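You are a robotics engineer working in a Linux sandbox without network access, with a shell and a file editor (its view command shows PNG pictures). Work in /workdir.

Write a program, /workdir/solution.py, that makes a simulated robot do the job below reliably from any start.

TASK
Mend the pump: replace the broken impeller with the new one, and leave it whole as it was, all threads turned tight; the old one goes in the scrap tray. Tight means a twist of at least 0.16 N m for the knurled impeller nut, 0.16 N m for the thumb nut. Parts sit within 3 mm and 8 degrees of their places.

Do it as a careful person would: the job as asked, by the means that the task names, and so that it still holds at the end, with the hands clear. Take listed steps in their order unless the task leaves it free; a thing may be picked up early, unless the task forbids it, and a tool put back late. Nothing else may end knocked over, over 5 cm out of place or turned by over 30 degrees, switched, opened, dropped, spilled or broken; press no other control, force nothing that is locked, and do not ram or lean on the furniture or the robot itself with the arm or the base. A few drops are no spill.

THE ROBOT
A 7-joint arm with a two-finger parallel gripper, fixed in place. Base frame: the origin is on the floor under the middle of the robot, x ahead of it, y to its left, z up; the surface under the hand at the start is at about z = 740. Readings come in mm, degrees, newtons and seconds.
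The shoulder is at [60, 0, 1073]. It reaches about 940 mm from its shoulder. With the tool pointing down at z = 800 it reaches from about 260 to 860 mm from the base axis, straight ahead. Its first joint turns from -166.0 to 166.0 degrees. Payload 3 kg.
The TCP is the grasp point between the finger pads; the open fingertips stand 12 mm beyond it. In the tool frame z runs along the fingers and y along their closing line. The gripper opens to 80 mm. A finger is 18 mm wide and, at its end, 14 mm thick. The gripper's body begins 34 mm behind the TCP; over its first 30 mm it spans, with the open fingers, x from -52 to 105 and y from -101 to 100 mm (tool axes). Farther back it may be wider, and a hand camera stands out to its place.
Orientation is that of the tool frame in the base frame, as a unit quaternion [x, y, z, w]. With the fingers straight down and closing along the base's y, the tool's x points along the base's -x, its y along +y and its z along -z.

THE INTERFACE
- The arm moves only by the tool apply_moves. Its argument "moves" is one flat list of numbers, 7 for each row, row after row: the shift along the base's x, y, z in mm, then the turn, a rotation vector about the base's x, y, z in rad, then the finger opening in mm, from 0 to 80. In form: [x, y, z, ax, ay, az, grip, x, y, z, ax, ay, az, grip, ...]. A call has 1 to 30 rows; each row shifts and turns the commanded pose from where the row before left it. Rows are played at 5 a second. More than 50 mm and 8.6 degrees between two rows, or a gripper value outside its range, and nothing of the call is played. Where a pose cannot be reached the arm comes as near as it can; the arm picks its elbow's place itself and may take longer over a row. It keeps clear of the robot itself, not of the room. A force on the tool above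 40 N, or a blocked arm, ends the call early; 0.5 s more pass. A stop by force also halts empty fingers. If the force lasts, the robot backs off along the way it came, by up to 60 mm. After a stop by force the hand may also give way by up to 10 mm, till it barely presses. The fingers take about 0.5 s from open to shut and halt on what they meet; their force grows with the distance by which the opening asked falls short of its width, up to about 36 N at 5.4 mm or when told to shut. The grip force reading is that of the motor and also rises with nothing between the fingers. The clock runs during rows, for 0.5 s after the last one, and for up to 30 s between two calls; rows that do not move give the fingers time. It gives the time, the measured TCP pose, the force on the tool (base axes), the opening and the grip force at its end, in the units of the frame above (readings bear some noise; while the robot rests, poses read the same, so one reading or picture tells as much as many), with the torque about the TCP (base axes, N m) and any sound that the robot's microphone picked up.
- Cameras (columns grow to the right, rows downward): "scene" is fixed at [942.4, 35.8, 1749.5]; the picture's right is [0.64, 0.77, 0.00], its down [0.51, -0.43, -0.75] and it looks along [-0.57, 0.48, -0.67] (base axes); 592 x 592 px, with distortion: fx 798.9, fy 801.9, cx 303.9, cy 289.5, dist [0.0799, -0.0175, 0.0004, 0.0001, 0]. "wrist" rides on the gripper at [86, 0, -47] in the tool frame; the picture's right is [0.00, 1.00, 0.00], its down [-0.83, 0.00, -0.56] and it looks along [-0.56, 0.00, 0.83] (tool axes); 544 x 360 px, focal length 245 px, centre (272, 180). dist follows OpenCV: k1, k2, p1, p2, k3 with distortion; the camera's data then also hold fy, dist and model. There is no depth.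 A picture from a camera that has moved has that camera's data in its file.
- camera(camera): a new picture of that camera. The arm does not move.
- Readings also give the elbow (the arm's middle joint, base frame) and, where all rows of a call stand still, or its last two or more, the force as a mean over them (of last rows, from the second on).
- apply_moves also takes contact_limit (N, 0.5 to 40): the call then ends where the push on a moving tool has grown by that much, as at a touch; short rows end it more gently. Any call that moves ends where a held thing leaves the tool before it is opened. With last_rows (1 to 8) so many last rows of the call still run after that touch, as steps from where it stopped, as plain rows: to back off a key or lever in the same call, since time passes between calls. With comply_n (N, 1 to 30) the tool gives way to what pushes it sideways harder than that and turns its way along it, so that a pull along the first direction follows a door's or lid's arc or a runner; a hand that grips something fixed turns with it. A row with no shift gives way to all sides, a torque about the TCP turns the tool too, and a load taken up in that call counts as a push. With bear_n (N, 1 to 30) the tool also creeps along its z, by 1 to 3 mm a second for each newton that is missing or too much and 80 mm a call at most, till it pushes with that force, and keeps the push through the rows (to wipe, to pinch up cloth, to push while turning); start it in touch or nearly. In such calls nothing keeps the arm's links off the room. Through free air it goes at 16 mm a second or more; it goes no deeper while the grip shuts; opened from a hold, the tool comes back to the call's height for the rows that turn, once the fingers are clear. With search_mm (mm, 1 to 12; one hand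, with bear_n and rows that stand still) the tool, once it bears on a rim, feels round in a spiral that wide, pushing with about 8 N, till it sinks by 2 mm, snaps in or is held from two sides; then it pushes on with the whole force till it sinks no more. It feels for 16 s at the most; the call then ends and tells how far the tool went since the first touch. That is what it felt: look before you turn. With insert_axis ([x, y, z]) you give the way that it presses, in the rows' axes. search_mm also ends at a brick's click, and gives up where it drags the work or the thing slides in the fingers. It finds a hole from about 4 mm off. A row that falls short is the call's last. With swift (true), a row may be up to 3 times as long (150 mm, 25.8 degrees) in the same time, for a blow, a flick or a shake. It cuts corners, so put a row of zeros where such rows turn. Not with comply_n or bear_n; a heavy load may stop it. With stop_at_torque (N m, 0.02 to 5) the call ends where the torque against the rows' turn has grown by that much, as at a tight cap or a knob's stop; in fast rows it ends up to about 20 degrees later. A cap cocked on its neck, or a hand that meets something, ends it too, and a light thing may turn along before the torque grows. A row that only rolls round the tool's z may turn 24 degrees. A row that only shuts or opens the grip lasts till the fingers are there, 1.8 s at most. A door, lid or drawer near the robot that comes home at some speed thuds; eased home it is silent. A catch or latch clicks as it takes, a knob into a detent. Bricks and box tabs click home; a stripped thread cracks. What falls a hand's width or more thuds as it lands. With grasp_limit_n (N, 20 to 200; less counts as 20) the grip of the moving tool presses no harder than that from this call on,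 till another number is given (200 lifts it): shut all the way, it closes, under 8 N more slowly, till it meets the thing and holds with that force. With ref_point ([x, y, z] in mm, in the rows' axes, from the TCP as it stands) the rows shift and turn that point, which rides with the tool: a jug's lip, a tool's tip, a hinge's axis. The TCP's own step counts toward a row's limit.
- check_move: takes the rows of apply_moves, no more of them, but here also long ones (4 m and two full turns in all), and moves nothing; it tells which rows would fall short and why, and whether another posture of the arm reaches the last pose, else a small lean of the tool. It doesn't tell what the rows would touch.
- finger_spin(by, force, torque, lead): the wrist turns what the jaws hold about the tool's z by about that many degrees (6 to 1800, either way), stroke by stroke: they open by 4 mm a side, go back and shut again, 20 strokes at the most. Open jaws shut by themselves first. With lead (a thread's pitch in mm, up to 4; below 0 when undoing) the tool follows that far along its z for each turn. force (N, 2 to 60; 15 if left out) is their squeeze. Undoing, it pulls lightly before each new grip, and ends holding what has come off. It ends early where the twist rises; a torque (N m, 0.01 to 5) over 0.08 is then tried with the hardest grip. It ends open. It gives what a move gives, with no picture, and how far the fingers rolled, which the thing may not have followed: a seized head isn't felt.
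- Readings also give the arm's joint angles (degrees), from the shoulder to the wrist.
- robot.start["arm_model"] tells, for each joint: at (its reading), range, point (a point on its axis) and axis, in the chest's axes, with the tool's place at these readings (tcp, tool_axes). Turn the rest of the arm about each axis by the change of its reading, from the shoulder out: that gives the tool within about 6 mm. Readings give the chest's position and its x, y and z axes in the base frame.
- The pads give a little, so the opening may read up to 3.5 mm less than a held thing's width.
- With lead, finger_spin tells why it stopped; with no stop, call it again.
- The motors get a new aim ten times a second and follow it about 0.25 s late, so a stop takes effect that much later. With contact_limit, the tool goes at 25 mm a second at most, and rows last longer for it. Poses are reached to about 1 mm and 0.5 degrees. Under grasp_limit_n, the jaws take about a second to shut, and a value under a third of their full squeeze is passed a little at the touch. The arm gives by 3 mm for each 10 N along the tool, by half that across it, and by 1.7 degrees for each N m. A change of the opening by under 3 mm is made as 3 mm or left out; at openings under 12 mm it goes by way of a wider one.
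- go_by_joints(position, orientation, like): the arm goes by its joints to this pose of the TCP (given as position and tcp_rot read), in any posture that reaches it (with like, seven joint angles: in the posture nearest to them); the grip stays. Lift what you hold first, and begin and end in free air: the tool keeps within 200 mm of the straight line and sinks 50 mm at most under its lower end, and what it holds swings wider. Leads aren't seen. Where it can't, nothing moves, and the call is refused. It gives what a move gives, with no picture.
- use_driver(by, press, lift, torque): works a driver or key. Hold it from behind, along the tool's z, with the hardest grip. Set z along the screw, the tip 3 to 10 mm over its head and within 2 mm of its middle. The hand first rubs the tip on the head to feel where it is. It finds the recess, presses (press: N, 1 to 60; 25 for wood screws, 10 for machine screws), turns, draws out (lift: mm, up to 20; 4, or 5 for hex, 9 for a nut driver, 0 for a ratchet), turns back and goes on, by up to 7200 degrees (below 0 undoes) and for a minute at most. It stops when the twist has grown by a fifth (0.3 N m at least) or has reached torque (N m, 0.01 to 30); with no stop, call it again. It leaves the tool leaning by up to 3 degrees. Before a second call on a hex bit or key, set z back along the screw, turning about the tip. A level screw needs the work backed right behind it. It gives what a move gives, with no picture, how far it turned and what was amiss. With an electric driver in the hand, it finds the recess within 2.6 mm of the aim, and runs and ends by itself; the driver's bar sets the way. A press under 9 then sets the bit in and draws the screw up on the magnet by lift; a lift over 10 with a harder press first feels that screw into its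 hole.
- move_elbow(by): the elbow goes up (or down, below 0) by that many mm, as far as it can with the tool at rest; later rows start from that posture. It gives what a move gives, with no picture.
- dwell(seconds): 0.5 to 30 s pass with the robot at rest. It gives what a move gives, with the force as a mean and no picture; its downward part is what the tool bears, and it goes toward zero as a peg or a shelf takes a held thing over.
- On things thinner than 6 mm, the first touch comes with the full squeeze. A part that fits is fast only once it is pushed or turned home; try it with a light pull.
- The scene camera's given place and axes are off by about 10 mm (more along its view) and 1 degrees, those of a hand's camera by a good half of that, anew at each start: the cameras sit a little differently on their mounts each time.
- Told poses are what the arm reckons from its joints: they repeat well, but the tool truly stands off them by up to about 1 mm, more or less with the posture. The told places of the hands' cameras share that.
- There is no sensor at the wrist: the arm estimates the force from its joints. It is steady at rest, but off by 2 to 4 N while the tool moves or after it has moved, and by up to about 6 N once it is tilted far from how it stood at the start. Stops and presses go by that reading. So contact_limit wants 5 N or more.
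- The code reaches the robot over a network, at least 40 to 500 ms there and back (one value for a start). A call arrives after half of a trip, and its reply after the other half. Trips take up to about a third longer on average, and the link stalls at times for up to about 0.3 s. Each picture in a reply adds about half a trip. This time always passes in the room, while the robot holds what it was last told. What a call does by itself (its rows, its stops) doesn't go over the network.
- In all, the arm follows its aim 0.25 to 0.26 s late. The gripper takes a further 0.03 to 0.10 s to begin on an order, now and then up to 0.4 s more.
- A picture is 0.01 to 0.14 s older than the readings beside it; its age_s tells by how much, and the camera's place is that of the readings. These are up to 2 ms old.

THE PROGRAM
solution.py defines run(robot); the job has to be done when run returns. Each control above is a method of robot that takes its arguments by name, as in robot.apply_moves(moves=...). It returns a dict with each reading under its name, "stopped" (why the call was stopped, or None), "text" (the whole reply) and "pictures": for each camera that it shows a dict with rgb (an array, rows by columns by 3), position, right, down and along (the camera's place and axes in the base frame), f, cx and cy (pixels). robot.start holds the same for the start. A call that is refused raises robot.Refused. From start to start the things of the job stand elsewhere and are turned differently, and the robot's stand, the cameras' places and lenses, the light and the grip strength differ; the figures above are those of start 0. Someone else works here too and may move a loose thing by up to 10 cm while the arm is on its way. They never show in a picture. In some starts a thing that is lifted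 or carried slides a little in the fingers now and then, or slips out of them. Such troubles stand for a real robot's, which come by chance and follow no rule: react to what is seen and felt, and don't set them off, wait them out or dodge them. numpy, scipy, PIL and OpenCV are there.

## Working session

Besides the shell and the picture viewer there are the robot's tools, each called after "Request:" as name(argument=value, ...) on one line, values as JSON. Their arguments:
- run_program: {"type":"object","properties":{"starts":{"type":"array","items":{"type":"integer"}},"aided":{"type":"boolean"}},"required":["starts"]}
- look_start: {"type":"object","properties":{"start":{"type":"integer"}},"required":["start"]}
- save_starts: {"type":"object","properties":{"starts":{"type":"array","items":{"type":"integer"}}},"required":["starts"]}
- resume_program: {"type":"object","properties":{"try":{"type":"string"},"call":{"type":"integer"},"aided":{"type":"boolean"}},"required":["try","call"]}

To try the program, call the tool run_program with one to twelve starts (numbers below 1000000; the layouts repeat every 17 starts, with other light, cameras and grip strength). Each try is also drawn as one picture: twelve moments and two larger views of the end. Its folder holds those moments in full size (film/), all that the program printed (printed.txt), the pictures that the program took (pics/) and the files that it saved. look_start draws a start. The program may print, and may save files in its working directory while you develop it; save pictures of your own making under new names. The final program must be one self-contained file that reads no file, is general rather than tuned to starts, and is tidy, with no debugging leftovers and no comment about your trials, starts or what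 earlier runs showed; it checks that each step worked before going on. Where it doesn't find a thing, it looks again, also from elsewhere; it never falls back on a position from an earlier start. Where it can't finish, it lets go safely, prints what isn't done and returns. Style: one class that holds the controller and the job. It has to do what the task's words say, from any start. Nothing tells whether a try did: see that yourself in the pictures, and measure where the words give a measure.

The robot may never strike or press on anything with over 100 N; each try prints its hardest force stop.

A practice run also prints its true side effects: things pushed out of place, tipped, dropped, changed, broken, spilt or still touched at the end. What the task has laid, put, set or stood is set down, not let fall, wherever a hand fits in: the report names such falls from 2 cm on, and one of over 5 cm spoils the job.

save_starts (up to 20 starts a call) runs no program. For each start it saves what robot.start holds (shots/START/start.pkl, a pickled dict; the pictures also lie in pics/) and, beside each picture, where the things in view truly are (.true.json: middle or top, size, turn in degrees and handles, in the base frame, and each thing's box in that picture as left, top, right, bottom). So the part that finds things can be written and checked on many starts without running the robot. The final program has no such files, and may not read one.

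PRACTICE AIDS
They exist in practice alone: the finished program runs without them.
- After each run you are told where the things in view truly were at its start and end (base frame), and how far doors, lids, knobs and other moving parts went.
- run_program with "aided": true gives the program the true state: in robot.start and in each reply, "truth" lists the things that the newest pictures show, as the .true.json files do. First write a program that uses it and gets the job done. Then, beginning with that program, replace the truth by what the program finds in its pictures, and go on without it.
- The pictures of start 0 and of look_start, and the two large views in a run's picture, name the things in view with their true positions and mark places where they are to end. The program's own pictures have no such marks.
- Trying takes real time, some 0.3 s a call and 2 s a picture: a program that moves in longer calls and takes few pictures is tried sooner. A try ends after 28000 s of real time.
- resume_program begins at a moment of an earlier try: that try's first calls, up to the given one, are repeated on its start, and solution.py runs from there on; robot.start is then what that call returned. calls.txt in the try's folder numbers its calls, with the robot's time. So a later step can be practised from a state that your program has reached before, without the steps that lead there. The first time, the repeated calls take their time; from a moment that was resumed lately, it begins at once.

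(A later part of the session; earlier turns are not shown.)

View /workdir/v/a.png

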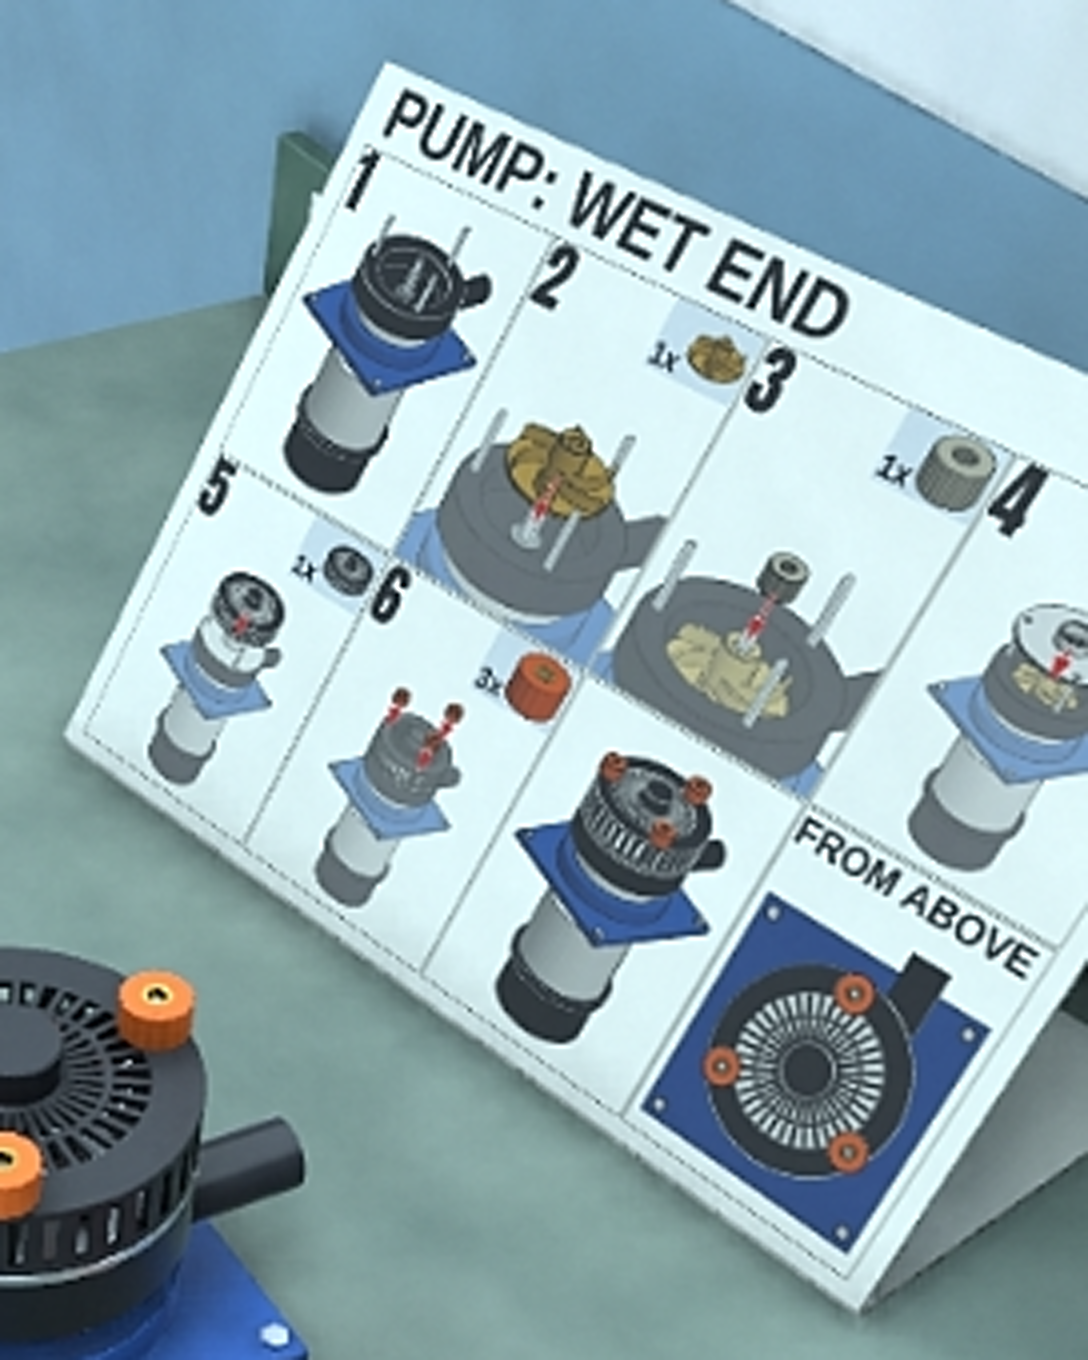

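View /workdir/v/s2.png

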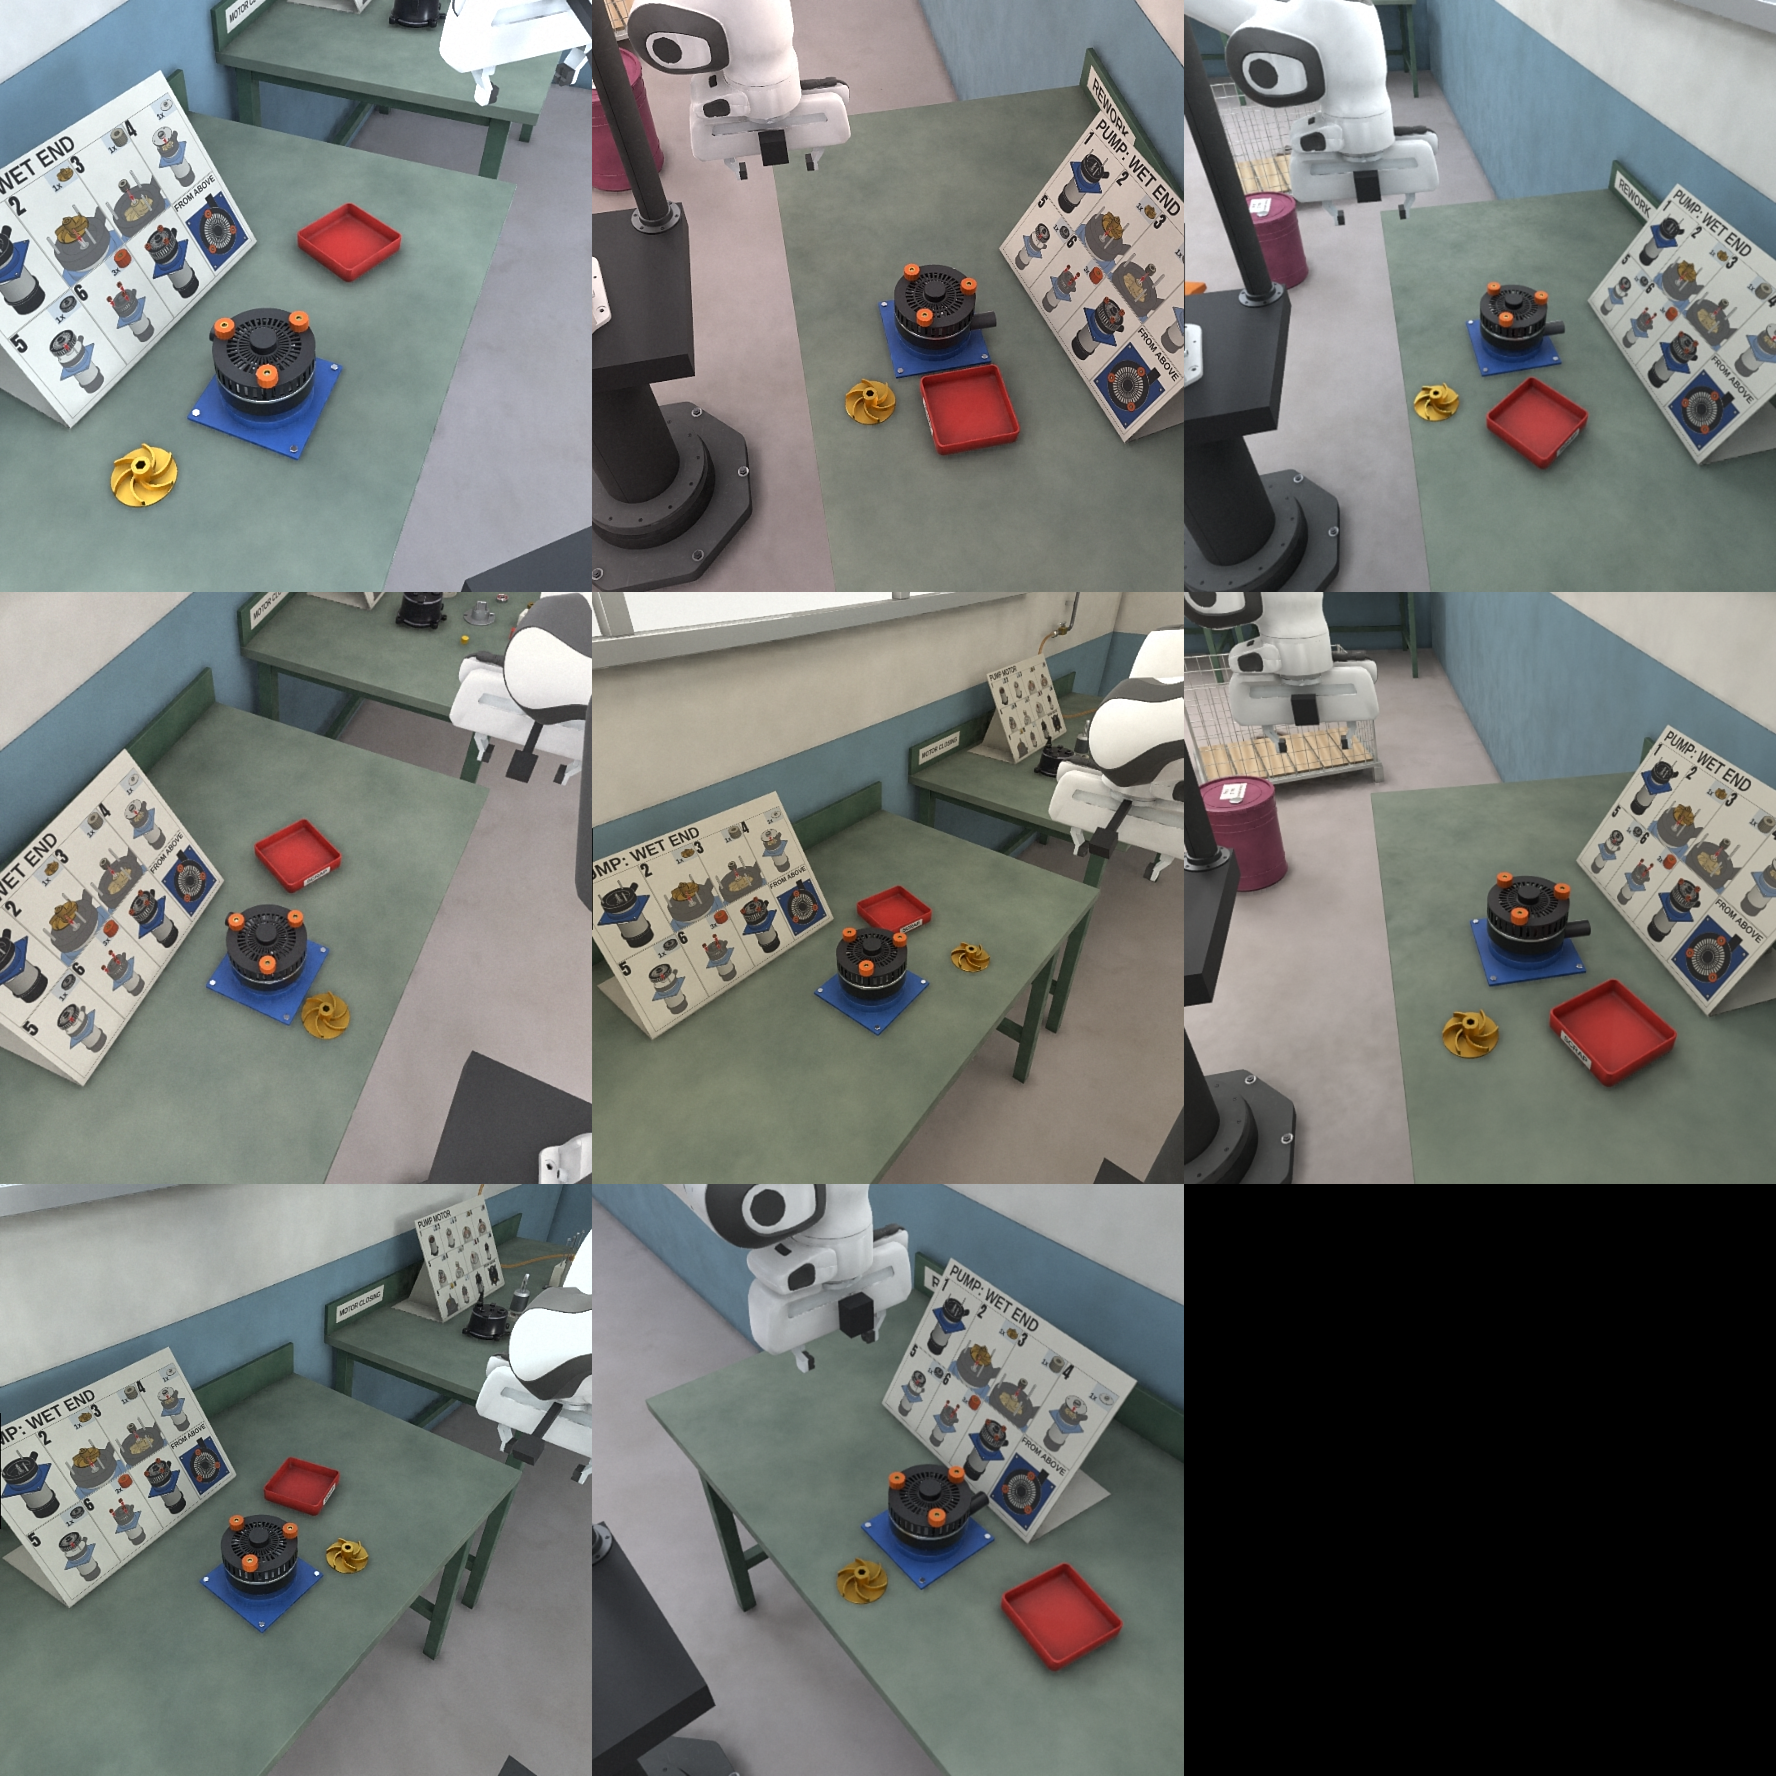

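```bash
cd /workdir && cat > base_dev.py <<'E'
import numpy as np, cv2, pickle
from scipy.spatial.transform import Rotation as Rot

def down(yaw):
    return Rot.from_euler('z', yaw, degrees=True) * Rot.from_quat([0, 1, 0, 0])

class Dev:
    def __init__(s, robot):
        s.r = robot; s.grip = 80.0; s.take(robot.start); s.n = 0
        if robot.start.get('gripper_width', 80) < 79: s.grip = robot.start['gripper_width'] if robot.start['grasp_force'] < 5 else 0
    def take(s, rep, tag=None):
        s.rep = rep
        if 'position' in rep:
            s.p = np.array(rep['position'], float); s.R = Rot.from_quat(rep['tcp_rot'])
        if tag:
            print(f"[{tag}] t={rep.get('time_s')} p={rep.get('position')} yaw={s.yaw():.1f} F={rep.get('force')} T={rep.get('ft_torque')} w={rep.get('gripper_width')} gf={rep.get('grasp_force')} j7={rep.get('joint angles',[0]*7)[6]} stop={rep.get('stopped')} pics={list(rep.get('pictures',{}))}")
        return rep
    def yaw(s):
        x = s.R.apply([1, 0, 0]); return np.degrees(np.arctan2(-x[1], -x[0]))
    def go(s, p=None, yaw=None, grip=None, step=40, R=None, tag='go', **kw):
        if grip is not None: s.grip = grip
        p = s.p if p is None else np.array(p, float)
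        if R is None: R = s.R if yaw is None else down(yaw)
        rv = (R * s.R.inv()).as_rotvec(); d = p - s.p
        n = int(max(1, np.ceil(np.linalg.norm(d) / step), np.ceil(np.degrees(np.linalg.norm(rv)) / 8)))
        row = list(d / n) + list(rv / n) + [s.grip]
        while n:
            k = min(n, 30); n -= k
            s.take(s.r.apply_moves(moves=[float(v) for v in row * k], **kw), tag)
            if s.rep['stopped']: break
        return s.rep
    def jaws(s, g, **kw):
        s.grip = g
        return s.take(s.r.apply_moves(moves=[0, 0, 0, 0, 0, 0, g], **kw), 'jaws')
    def look(s, name, cam='wrist'):
        rep = s.r.camera(camera=cam); pic = rep['pictures'][cam]
        pickle.dump(dict(pic=pic, p=s.p, q=s.R.as_quat(), truth=rep.get('truth'), w=s.rep.get('gripper_width')), open(name + '.pkl', 'wb'))
        cv2.imwrite(name + '.png', pic['rgb'][..., ::-1])
        return rep
    def spin(s, **kw):
        rep = s.take(s.r.finger_spin(**kw), 'spin'); print(rep['text']); s.grip = rep['gripper_width'] if rep['grasp_force'] < 5 else 0
        return rep
E
cat > mk.sh <<'E'
#!/bin/bash
cat /workdir/base_dev.py - > /workdir/solution.py
E
chmod +x mk.sh
./mk.sh <<'E'

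def run(robot):
    d = Dev(robot)
    print(robot.start['truth'])
    C = np.array([200, 665.])
    rep = d.go([200, 665, 980], 90); print(rep['text'])
    rep = d.look('a1'); print(rep['text'], list(rep.keys()))
    d.go([200, 665, 900], 90); d.look('a2')
    d.go([153, 638, 885], 90, grip=45); d.look('a3')
    d.go([153, 638, 853], 90, step=10); d.look('a4'); d.look('a4s', 'scene')
    d.jaws(0); d.look('a5')
    d.spin(by=-360, lead=-1.0, force=30)
    d.look('a6'); d.look('a6s', 'scene')
E
```

```text
(no output)
```

Request:
run_program(starts=[0], aided=true)

```text
start 0: the program ran to its end; ended at 41 s after 14 calls; force stops 0; side effects: none; picture: runs/002_start0/film.png
truly, at the start (base frame, mm): new impeller middle [315.0, 517.0, 753.0], turned 45.0 degrees; suction plate middle [200.0, 665.0, 815.0], turned 0.0 degrees; strainer cage middle [200.0, 665.0, 831.0], turned 0.0 degrees; thumb nut middle [200.0, 719.0, 845.0], turned 0.0 degrees; thumb nut middle [153.0, 638.0, 845.0], turned 0.0 degrees; thumb nut middle [247.0, 638.0, 845.0], turned 0.0 degrees; scrap top [395.0, 687.0, 744.0], turned -63.0 degrees
truly, at the end (base frame, mm): new impeller middle [315.0, 517.0, 753.0], turned 45.0 degrees; suction plate middle [200.0, 665.0, 815.0], turned 0.0 degrees; strainer cage middle [200.0, 665.0, 831.0], turned 0.0 degrees; knurled impeller nut middle [200.0, 665.0, 821.0], turned 0.0 degrees; thumb nut middle [200.0, 719.0, 845.0], turned 0.0 degrees; thumb nut middle [153.0, 638.0, 846.0], turned -1.0 degrees; thumb nut middle [247.0, 638.0, 845.0], turned 0.0 degrees; scrap top [395.0, 687.0, 744.0], turned -63.0 degrees; scrap tray middle [395.0, 687.0, 755.0], turned -63.0 degrees; leaflet middle [288.0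, 994.0, 873.0], turned -8.0 degrees
tilt': 0, 'foot_top_z': [740.0, 767.0]}, {'name': 'suction plate', 'centre': [200.0, 665.0, 815.0], 'size': [128.0, 128.0, 19.0], 'yaw': 0.0, 'tilt': 0, 'foot_top_z': [806.0, 825.0]}, {'name': 'strainer cage', 'centre': [200.0, 665.0, 831.0], 'size': [128.0, 128.0, 43.0], 'yaw': 0.0, 'tilt': 0, 'foot_top_z': [810.0, 853.0]}, {'name': 'thumb nut', 'centre': [200.0, 719.0, 845.0], 'size': [25.0, 25.0, 14.0], 'yaw': 0.0, 'tilt': 0, 'foot_top_z': [838.0, 852.0]}, {'name': 'thumb nut', 'centre': [153.0, 638.0, 845.0], 'size': [25.0, 25.0, 14.0], 'yaw': 0.0, 'tilt': 0, 'foot_top_z': [838.0, 852.0]}, {'name': 'thumb nut', 'centre': [247.0, 638.0, 845.0], 'size': [25.0, 25.0, 14.0], 'yaw': 0.0, 'tilt': 0, 'foot_top_z': [838.0, 852.0]}, {'name': 'scrap', 'top': [395.0, 687.0, 744.0], 'size': [119.0, 119.0], 'yaw': -63.0}]
[go] t=3.2 p=[200.1, 664.9, 980.0] yaw=90.2 F=[0.8, 0.1, 1.5] T=[-0.12, 0.05, -0.06] w=79.9 gf=0.0 j7=-9.6 stop=None pics=[]
time_s: 3.2
position: [200.1, 664.9, 980.0]
tcp_rot: [0.708, -0.706, 0.001, -0.001]
force: [0.8, 0.1, 1.5]
ft_torque: [-0.12, 0.05, -0.06]
gripper_width: 79.9
grasp_force: 0.0
joint angles: [72.2, 27.9, 7.0, 93.3, -4.1, 59.0, -9.6]
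elbow: [118.1, 213.0, 1313.8]
joints allow a turn about the tool's z of: [140.0, -220.0]
chest position: [0.1, -0.0, 1073.1]
chest axes: [[1.0, 0.0, 0.0], [0.0, 1.0, 0.0], [0.0, 0.0, 1.0]]
taken ['stopped', 'text', 'taken', 'truth', 'pictures']
[go] t=4.6 p=[200.2, 664.3, 900.0] yaw=90.0 F=[0.8, 0.0, 0.7] T=[-0.12, 0.14, -0.04] w=79.9 gf=0.0 j7=-8.9 stop=None pics=[]
[go] t=5.9 p=[152.5, 638.3, 884.3] yaw=90.0 F=[0.0, 0.5, 1.6] T=[-0.05, -0.11, 0.05] w=44.9 gf=0.0 j7=-4.6 stop=None pics=[]
[go] t=7.5 p=[153.2, 637.8, 852.9] yaw=90.0 F=[0.2, -0.9, 1.6] T=[0.02, -0.07, 0.08] w=44.9 gf=0.1 j7=-4.3 stop=None pics=[]
[jaws] t=9.0 p=[152.5, 637.8, 853.0] yaw=90.1 F=[-1.9, -0.2, 1.2] T=[-0.17, 0.01, 0.15] w=24.1 gf=35.9 j7=-4.0 stop=None pics=[]
[spin] t=40.5 p=[152.7, 637.6, 854.9] yaw=-91.3 F=[0.9, -0.6, -0.2] T=[-0.03, 0.11, -0.09] w=38.3 gf=0.0 j7=-163.3 stop=None pics=[]
time_s: 40.5
position: [152.7, 637.6, 854.9]
tcp_rot: [0.715, 0.699, -0.007, 0.002]
force: [0.9, -0.6, -0.2]
mean force: [0.74, -0.53, -0.05]
ft_torque: [-0.03, 0.11, -0.09]
gripper_width: 38.3
grasp_force: 0.0
joint angles: [41.2, 44.4, 45.7, 103.0, -39.7, 51.0, -163.3]
elbow: [218.0, 217.1, 1259.0]
chest position: [0.1, -0.0, 1073.1]
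chest axes: [[1.0, 0.0, 0.0], [0.0, 1.0, 0.0], [0.0, 0.0, 1.0]]
fingers rolled: -360.0
strokes: 4
```

```bash
cd /workdir && ls -R runs/002_start0 && cat runs/002_start0/calls.txt && cat > grid.py <<'E'
import sys,cv2,numpy as np
out=sys.argv[1]; n=int(sys.argv[2]); sc=float(sys.argv[3])
L=[]
for f in sys.argv[4:]:
    im=cv2.imread(f); im=cv2.resize(im,None,fx=sc,fy=sc,interpolation=cv2.INTER_CUBIC)
    cv2.putText(im,'/'.join(f.split('/')[-3:])[-40:],(3,14),0,0.45,(0,255,255),1); L.append(im)
h=max(i.shape[0] for i in L);w=max(i.shape[1] for i in L)
L=[np.pad(i,((0,h-i.shape[0]),(0,w-i.shape[1]),(0,0))) for i in L]
while len(L)%n: L.append(np.zeros_like(L[0]))
cv2.imwrite(out,np.vstack([np.hstack(L[i:i+n]) for i in range(0,len(L),n)]))
E
python3 grid.py v/a.png 2 1.6 runs/002_start0/a[1-6].png
```

```text
runs/002_start0:
a1.pkl
a1.png
a2.pkl
a2.png
a3.pkl
a3.png
a4.pkl
a4.png
a4s.pkl
a4s.png
a5.pkl
a5.png
a6.pkl
a6.png
a6s.pkl
a6s.png
calls.txt
film
film.png
pics
printed.txt
solution.py

runs/002_start0/film:
00_0s.png
01_0s.png
02_6s.png
03_6s.png
04_8s.png
05_8s.png
06_40s.png
07_40s.png
08_41s.png
09_41s.png
10_41s.png
11_41s.png

runs/002_start0/pics:
000_scene.json
000_scene.png
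000_wrist.json
000_wrist.png
002_wrist.json
002_wrist.png
004_wrist.json
004_wrist.png
007_wrist.json
007_wrist.png
009_wrist.json
009_wrist.png
010_scene.json
010_scene.png
012_wrist.json
012_wrist.png
015_wrist.json
015_wrist.png
016_scene.json
016_scene.png
1 3.2 s apply_moves
2 3.3 s camera
3 4.6 s apply_moves
4 4.8 s camera
5 5.9 s apply_moves
6 6.0 s camera
7 7.5 s apply_moves
8 7.7 s camera
9 7.9 s camera
10 9.0 s apply_moves
11 9.1 s camera
12 40.5 s finger_spin
13 40.6 s camera
14 40.8 s camera
```

View /workdir/v/a.png

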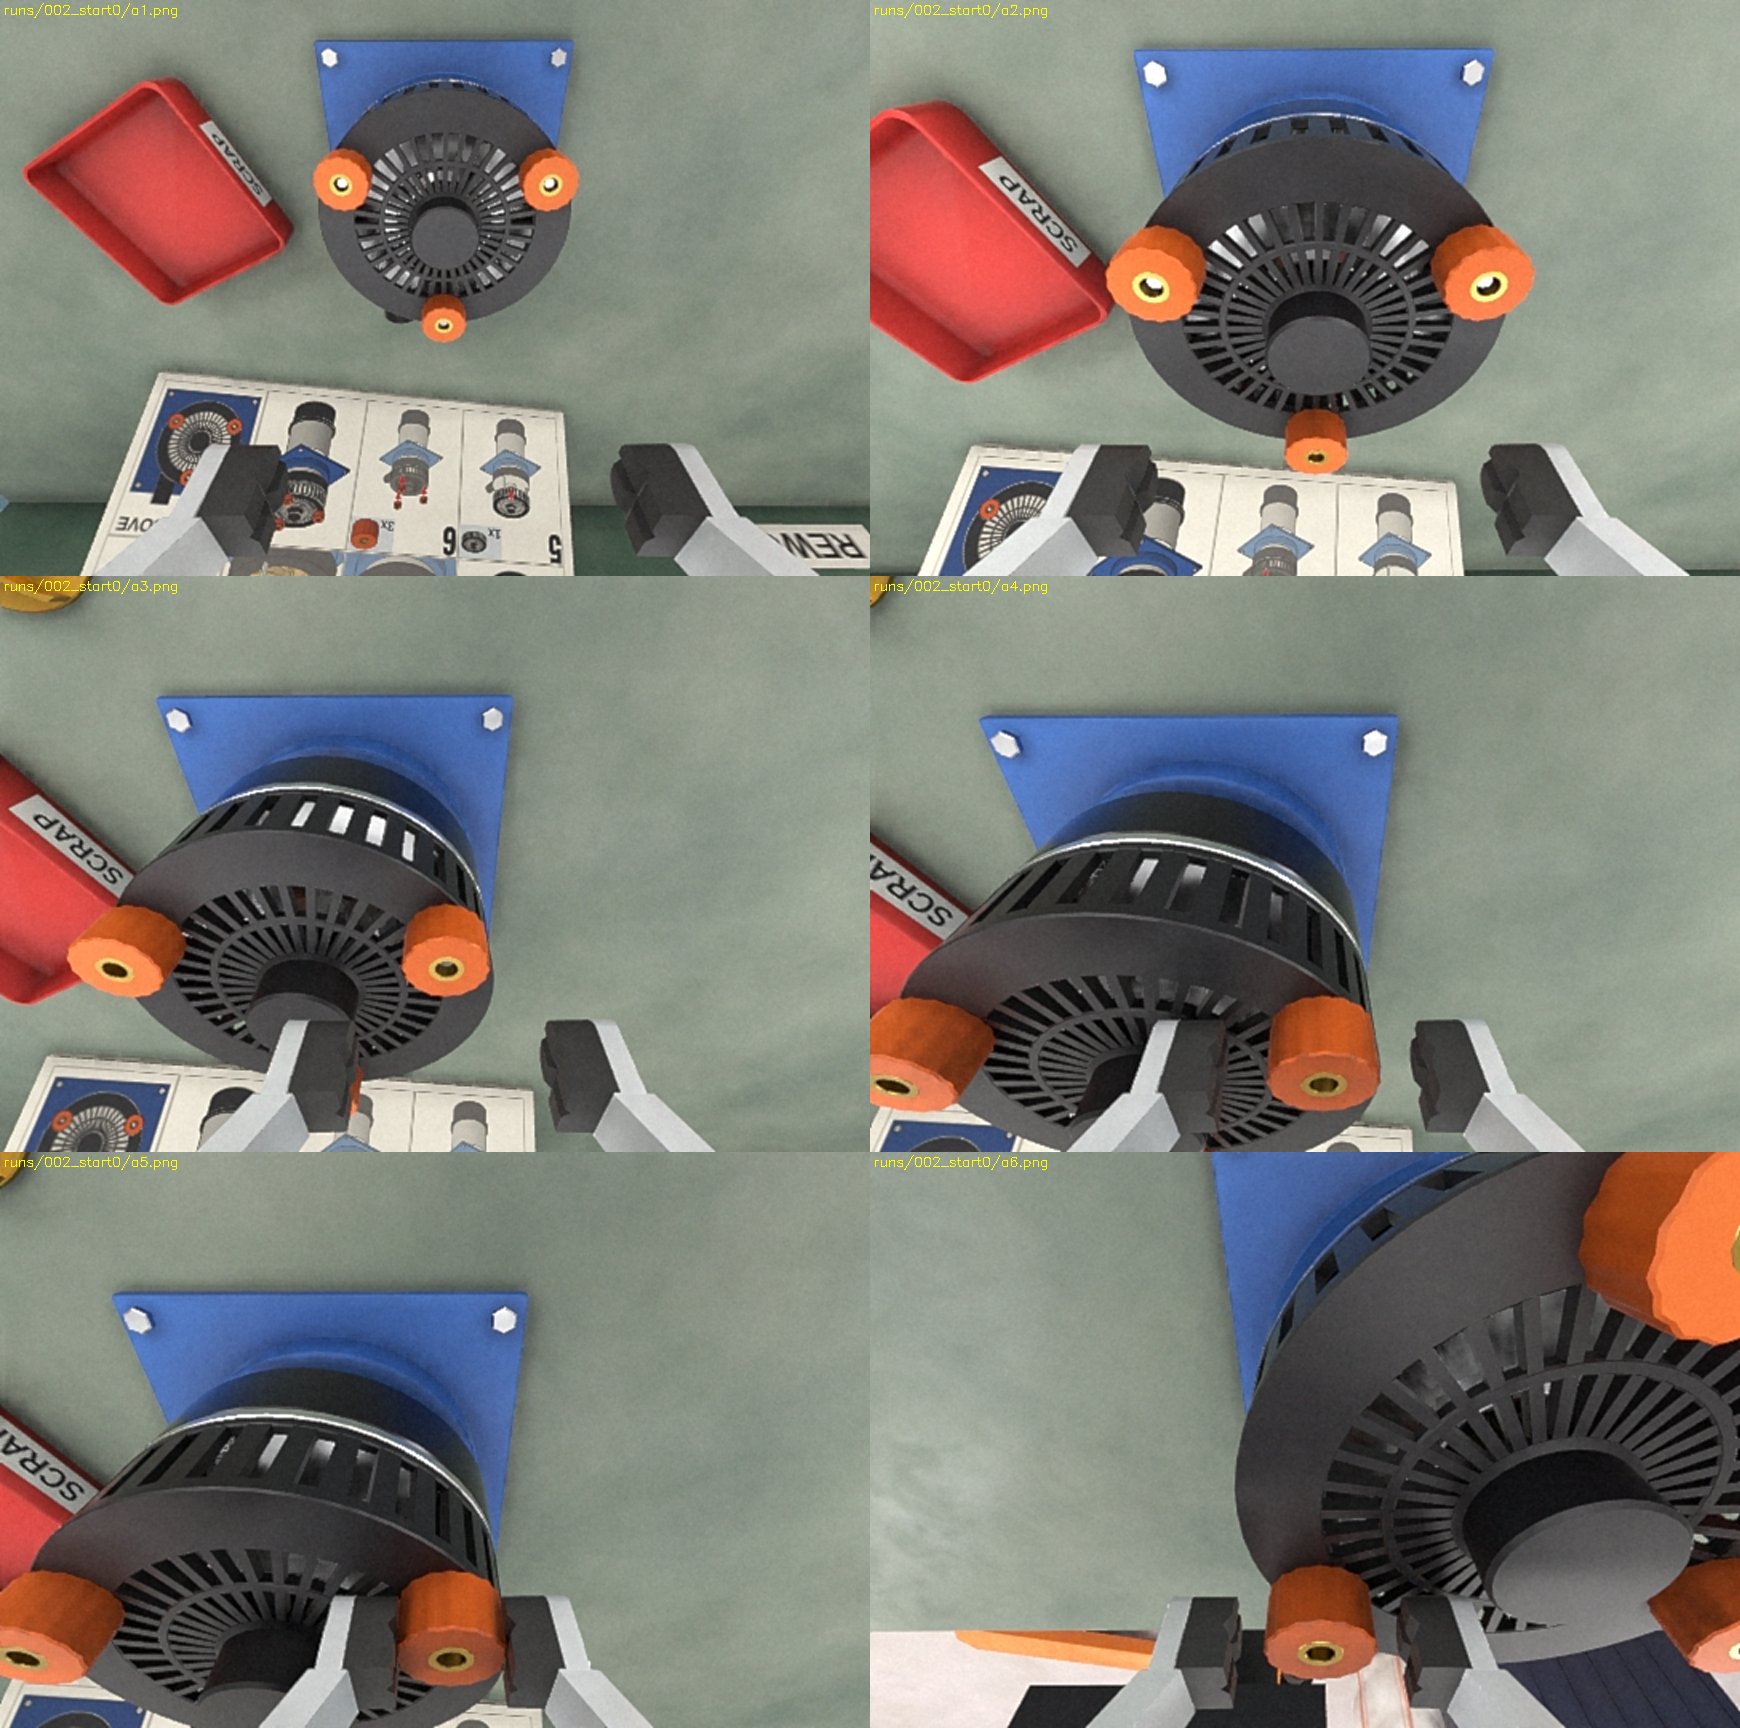

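View /workdir/runs/002_start0/film.png

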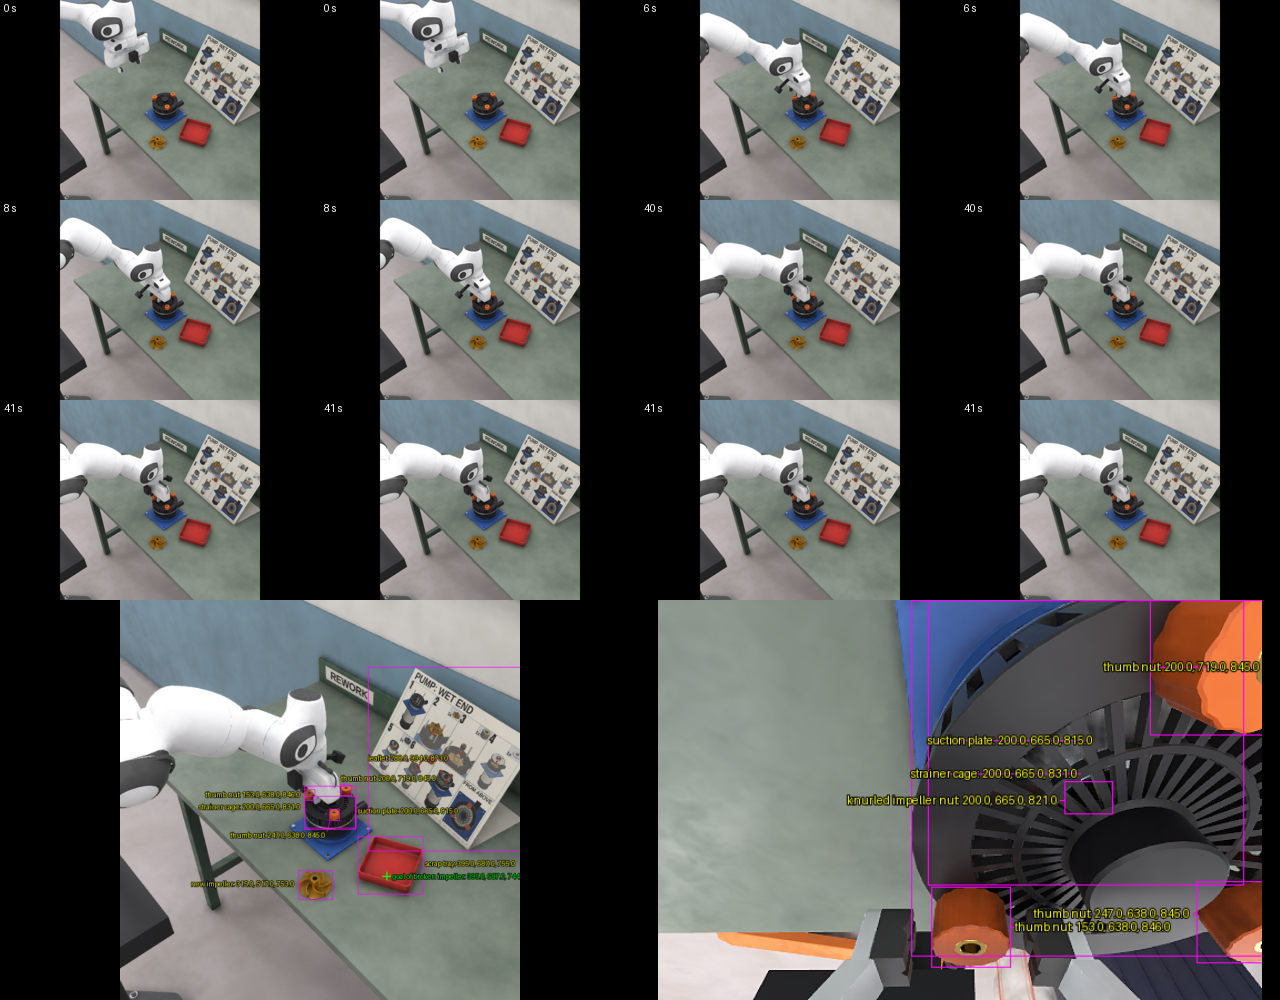

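```bash
cd /workdir && ./mk.sh <<'E'

def run(robot):
    d = Dev(robot)
    for i in range(3):
        rep = d.spin(by=-1800, lead=-1.0, force=30)
        print([t for t in rep.get('truth',[]) if 'nut' in t['name']])
        if rep['grasp_force'] > 5: break
    d.look('a1')
    d.go(d.p + [0,0,20], step=5); d.look('a2')
E
```

```text
(no output)
```

Request:
resume_program(try="002_start0", call=12, aided=true)

```text
start 0: the program ran to its end; ended at 187 s after 5 calls; force stops 0; side effects: rw foot is still touched; picture: runs/003_start0/film.png
truly, at the start (base frame, mm): new impeller middle [315.0, 517.0, 753.0], turned 45.0 degrees; suction plate middle [200.0, 665.0, 815.0], turned 0.0 degrees; strainer cage middle [200.0, 665.0, 831.0], turned 0.0 degrees; thumb nut middle [200.0, 719.0, 845.0], turned 0.0 degrees; thumb nut middle [153.0, 638.0, 845.0], turned 0.0 degrees; thumb nut middle [247.0, 638.0, 845.0], turned 0.0 degrees; scrap top [395.0, 687.0, 744.0], turned -63.0 degrees
truly, at the end (base frame, mm): new impeller middle [315.0, 517.0, 753.0], turned 45.0 degrees; suction plate middle [200.0, 665.0, 815.0], turned 0.0 degrees; strainer cage middle [200.0, 665.0, 831.0], turned 0.0 degrees; knurled impeller nut middle [200.0, 665.0, 821.0], turned 0.0 degrees; thumb nut middle [200.0, 719.0, 845.0], turned 0.0 degrees; thumb nut middle [153.0, 638.0, 876.0], turned 29.0 degrees; thumb nut middle [247.0, 638.0, 845.0], turned 0.0 degrees; scrap top [395.0, 687.0, 744.0], turned -63.0 degrees; scrap tray middle [395.0, 687.0, 755.0], turned -63.0 degrees; leaflet middle [288.0, 994.0, 873.0], turned -8.0 degrees
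[spin] t=113.8 p=[152.6, 638.3, 859.0] yaw=-60.4 F=[0.7, -1.3, 1.1] T=[-0.02, 0.04, 0.06] w=38.3 gf=0.0 j7=-188.9 stop=None pics=[]
time_s: 113.8
position: [152.6, 638.3, 859.0]
tcp_rot: [0.503, 0.864, -0.003, 0.004]
force: [0.7, -1.3, 1.1]
mean force: [0.79, -1.28, 1.07]
ft_torque: [-0.02, 0.04, 0.06]
gripper_width: 38.3
grasp_force: 0.0
joint angles: [34.5, 50.2, 55.1, 102.0, -49.8, 56.3, -188.9]
elbow: [247.1, 211.0, 1239.0]
chest position: [0.1, -0.0, 1073.1]
chest axes: [[1.0, 0.0, 0.0], [0.0, 1.0, 0.0], [0.0, 0.0, 1.0]]
fingers rolled: -930.0
strokes: 6
[{'name': 'thumb nut', 'centre': [200.0, 719.0, 845.0], 'size': [25.0, 25.0, 14.0], 'yaw': 0.0, 'tilt': 0, 'foot_top_z': [838.0, 852.0]}, {'name': 'thumb nut', 'centre': [153.0, 638.0, 849.0], 'size': [25.0, 25.0, 14.0], 'yaw': -151.0, 'tilt': 0, 'foot_top_z': [842.0, 856.0]}, {'name': 'thumb nut', 'centre': [247.0, 638.0, 845.0], 'size': [25.0, 25.0, 14.0], 'yaw': 0.0, 'tilt': 0, 'foot_top_z': [838.0, 852.0]}]
[spin] t=185.6 p=[152.8, 638.3, 867.6] yaw=-60.0 F=[0.1, -1.7, -1.9] T=[0.07, -0.01, -0.08] w=24.1 gf=27.5 j7=-189.2 stop=it has come off its thread and is still held pics=[]
time_s: 185.6
position: [152.8, 638.3, 867.6]
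tcp_rot: [0.5, 0.866, -0.002, 0.006]
force: [0.1, -1.7, -1.9]
ft_torque: [0.07, -0.01, -0.08]
gripper_width: 24.1
grasp_force: 27.5
joint angles: [33.8, 50.0, 56.4, 102.0, -49.9, 57.5, -189.2]
elbow: [247.1, 208.1, 1240.9]
chest position: [0.1, -0.0, 1073.1]
chest axes: [[1.0, 0.0, 0.0], [0.0, 1.0, 0.0], [0.0, 0.0, 1.0]]
fingers rolled: -900.0
strokes: 6
stopped: it has come off its thread and is still held
[{'name': 'thumb nut', 'centre': [200.0, 719.0, 845.0], 'size': [25.0, 25.0, 14.0], 'yaw': 0.0, 'tilt': 0, 'foot_top_z': [838.0, 852.0]}, {'name': 'thumb nut', 'centre': [153.0, 638.0, 856.0], 'size': [25.0, 25.0, 14.0], 'yaw': 29.0, 'tilt': 1, 'foot_top_z': [849.0, 863.0]}, {'name': 'thumb nut', 'centre': [247.0, 638.0, 845.0], 'size': [25.0, 25.0, 14.0], 'yaw': 0.0, 'tilt': 0, 'foot_top_z': [838.0, 852.0]}]
[go] t=187.2 p=[152.4, 637.7, 887.9] yaw=-60.0 F=[0.9, 0.7, -1.7] T=[-0.17, 0.17, 0.04] w=24.1 gf=35.8 j7=-189.9 stop=None pics=[]
```

```bash
cd /workdir && python3 grid.py v/a.png 1 2.5 runs/003_start0/a[1-2].png
```

```text
(no output)
```

View /workdir/v/a.png

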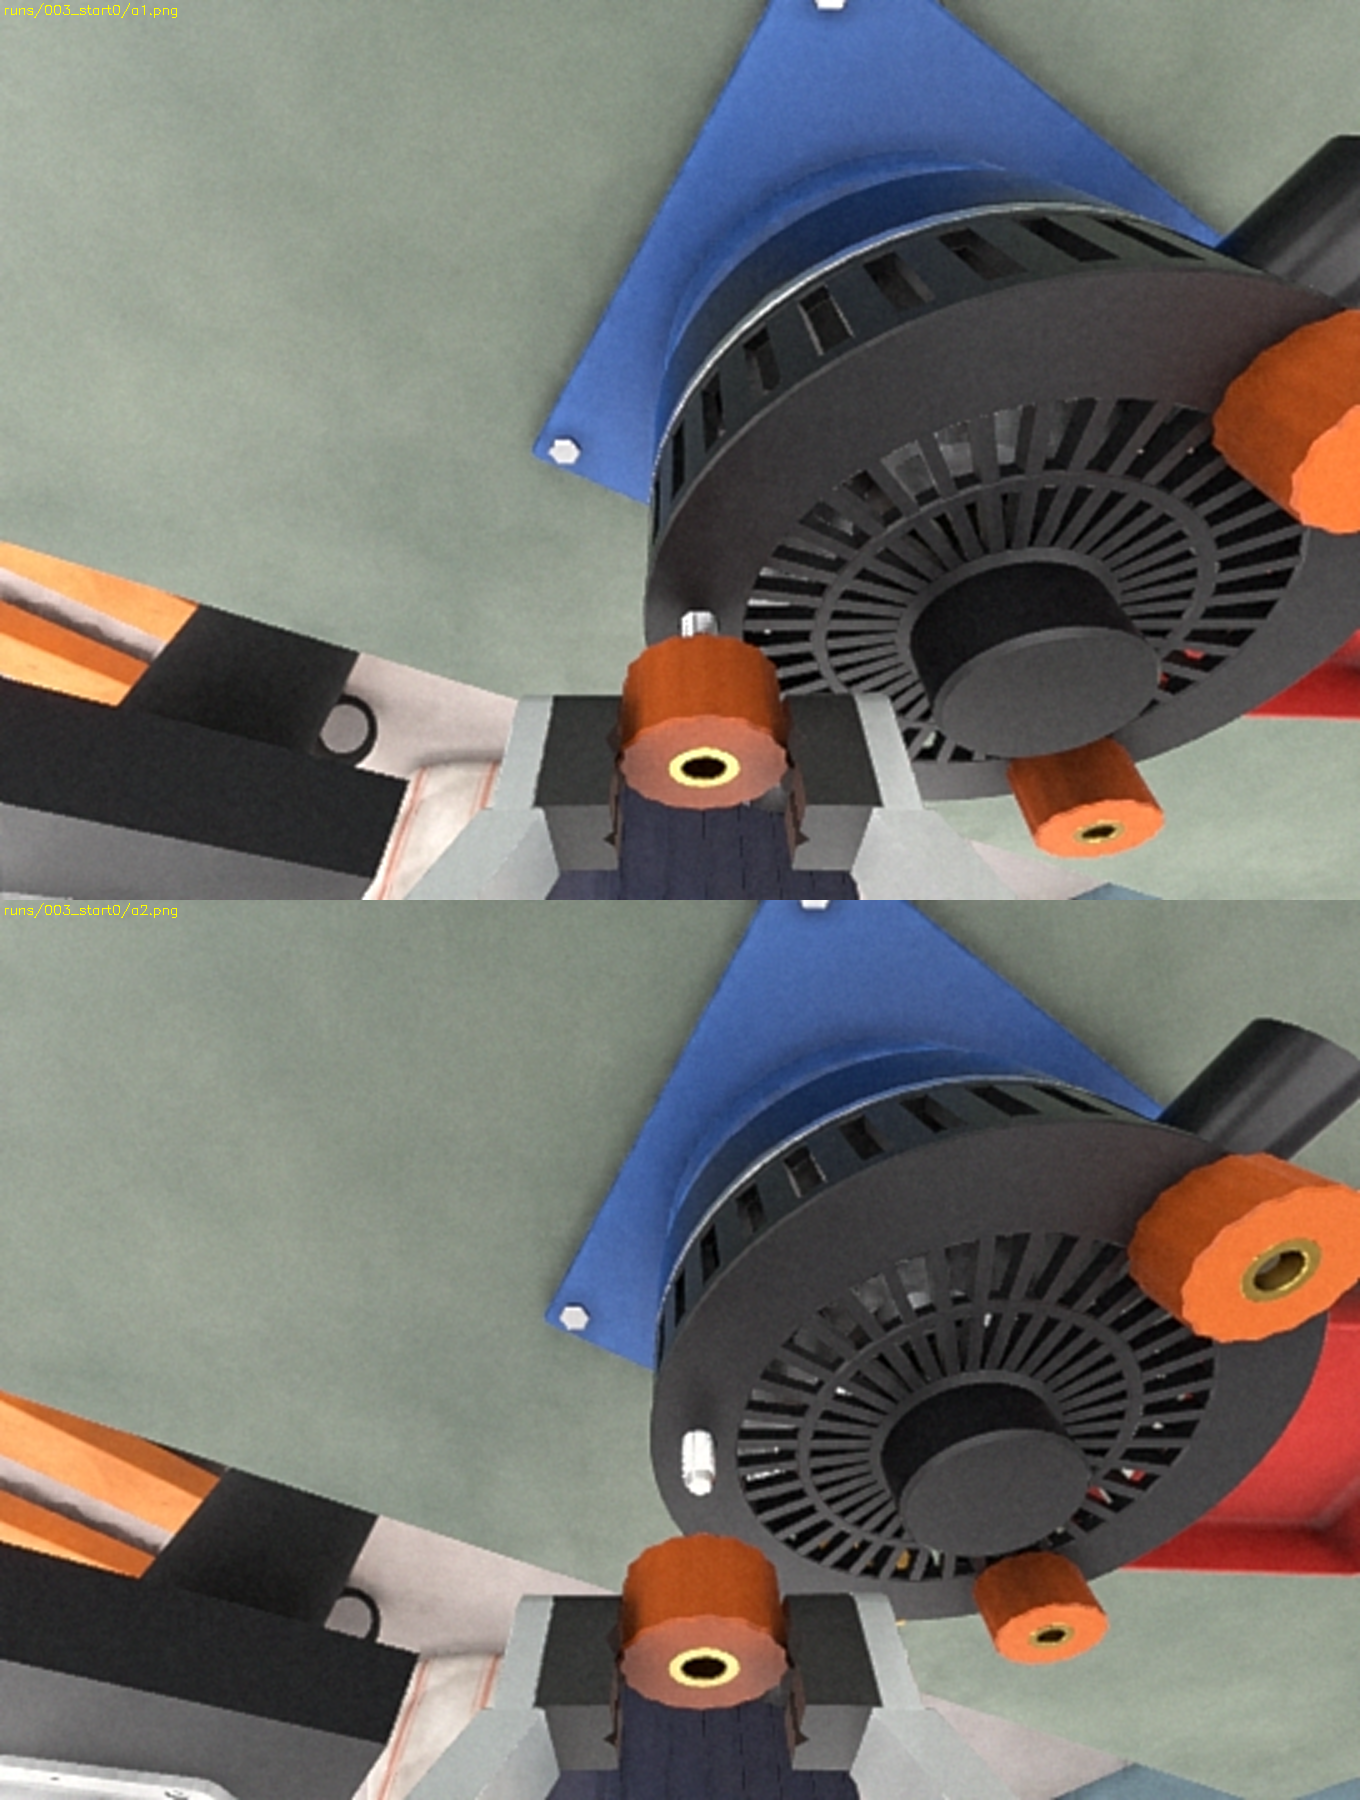

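```bash
cd /workdir && cat >> base_dev.py <<'E'
    def rows(s, rows, tag='rows', **kw):
        s.grip = rows[-1][6]
        return s.take(s.r.apply_moves(moves=[float(v) for r in rows for v in r], **kw), tag)
    def truth(s, name=''):
        for t in s.rep.get('truth', []):
            if name in t['name']: print('   ', t['name'], t.get('centre'), t['size'], t['yaw'], t.get('tilt'), t.get('foot_top_z'))
    def turn(s, deg, dz=0, grip=None, per=24):
        n = int(np.ceil(abs(deg) / per - 1e-6)); g = s.grip if grip is None else grip
        return [[0, 0, dz / n, 0, 0, np.radians(deg) / n * 0.999, g]] * n
E
./mk.sh <<'E'

def run(robot):
    d = Dev(robot); d.grip = 0
    d.go([153,638,920], 0); d.go([30, 540, 920], 90); d.go([30,540,775], 90)
    d.go([30,540,745], 90, step=2, contact_limit=6); print(d.rep['text'])
    d.rows([[0,0,0,0,0,0,0]]*2)
    d.jaws(40); d.go([30,540,800], 90); d.look('a1'); d.truth('nut')
    for i in range(8): d.rows([[0.3,0,0,0,0,0,40]])
    for i in range(4): d.rows([[0,0.3,0,0,0,0,40]])
    for i in range(4): d.rows([[0,0,0.3,0,0,0,40]])
    d.go([30,540,900], 90); d.go([246.8,638,900], 30); d.go([246.8,638,853], 30, step=10); d.go([246.8,638,853], 30, grip=34)
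    d.look('a2')
    for i in range(13):
        d.rows([[0,0,0,0,0,0,0]] + d.turn(192, 192/360, 0), 'fwd'); d.truth('thumb')
        if i >= 9:
            d.rows([[0,0,3,0,0,0,0],[0,0,0,0,0,0,0]], 'pull')
            if d.rep['force'][2] > -5: break
            d.rows([[0,0,-3,0,0,0,0]], 'unpull')
        d.rows([[0,0,0,0,0,0,34]] + d.turn(-192, 0, 34), 'back')
    d.go(d.p + [0,0,20], step=5); d.look('a3'); d.truth('nut')
E
```

```text
(no output)
```

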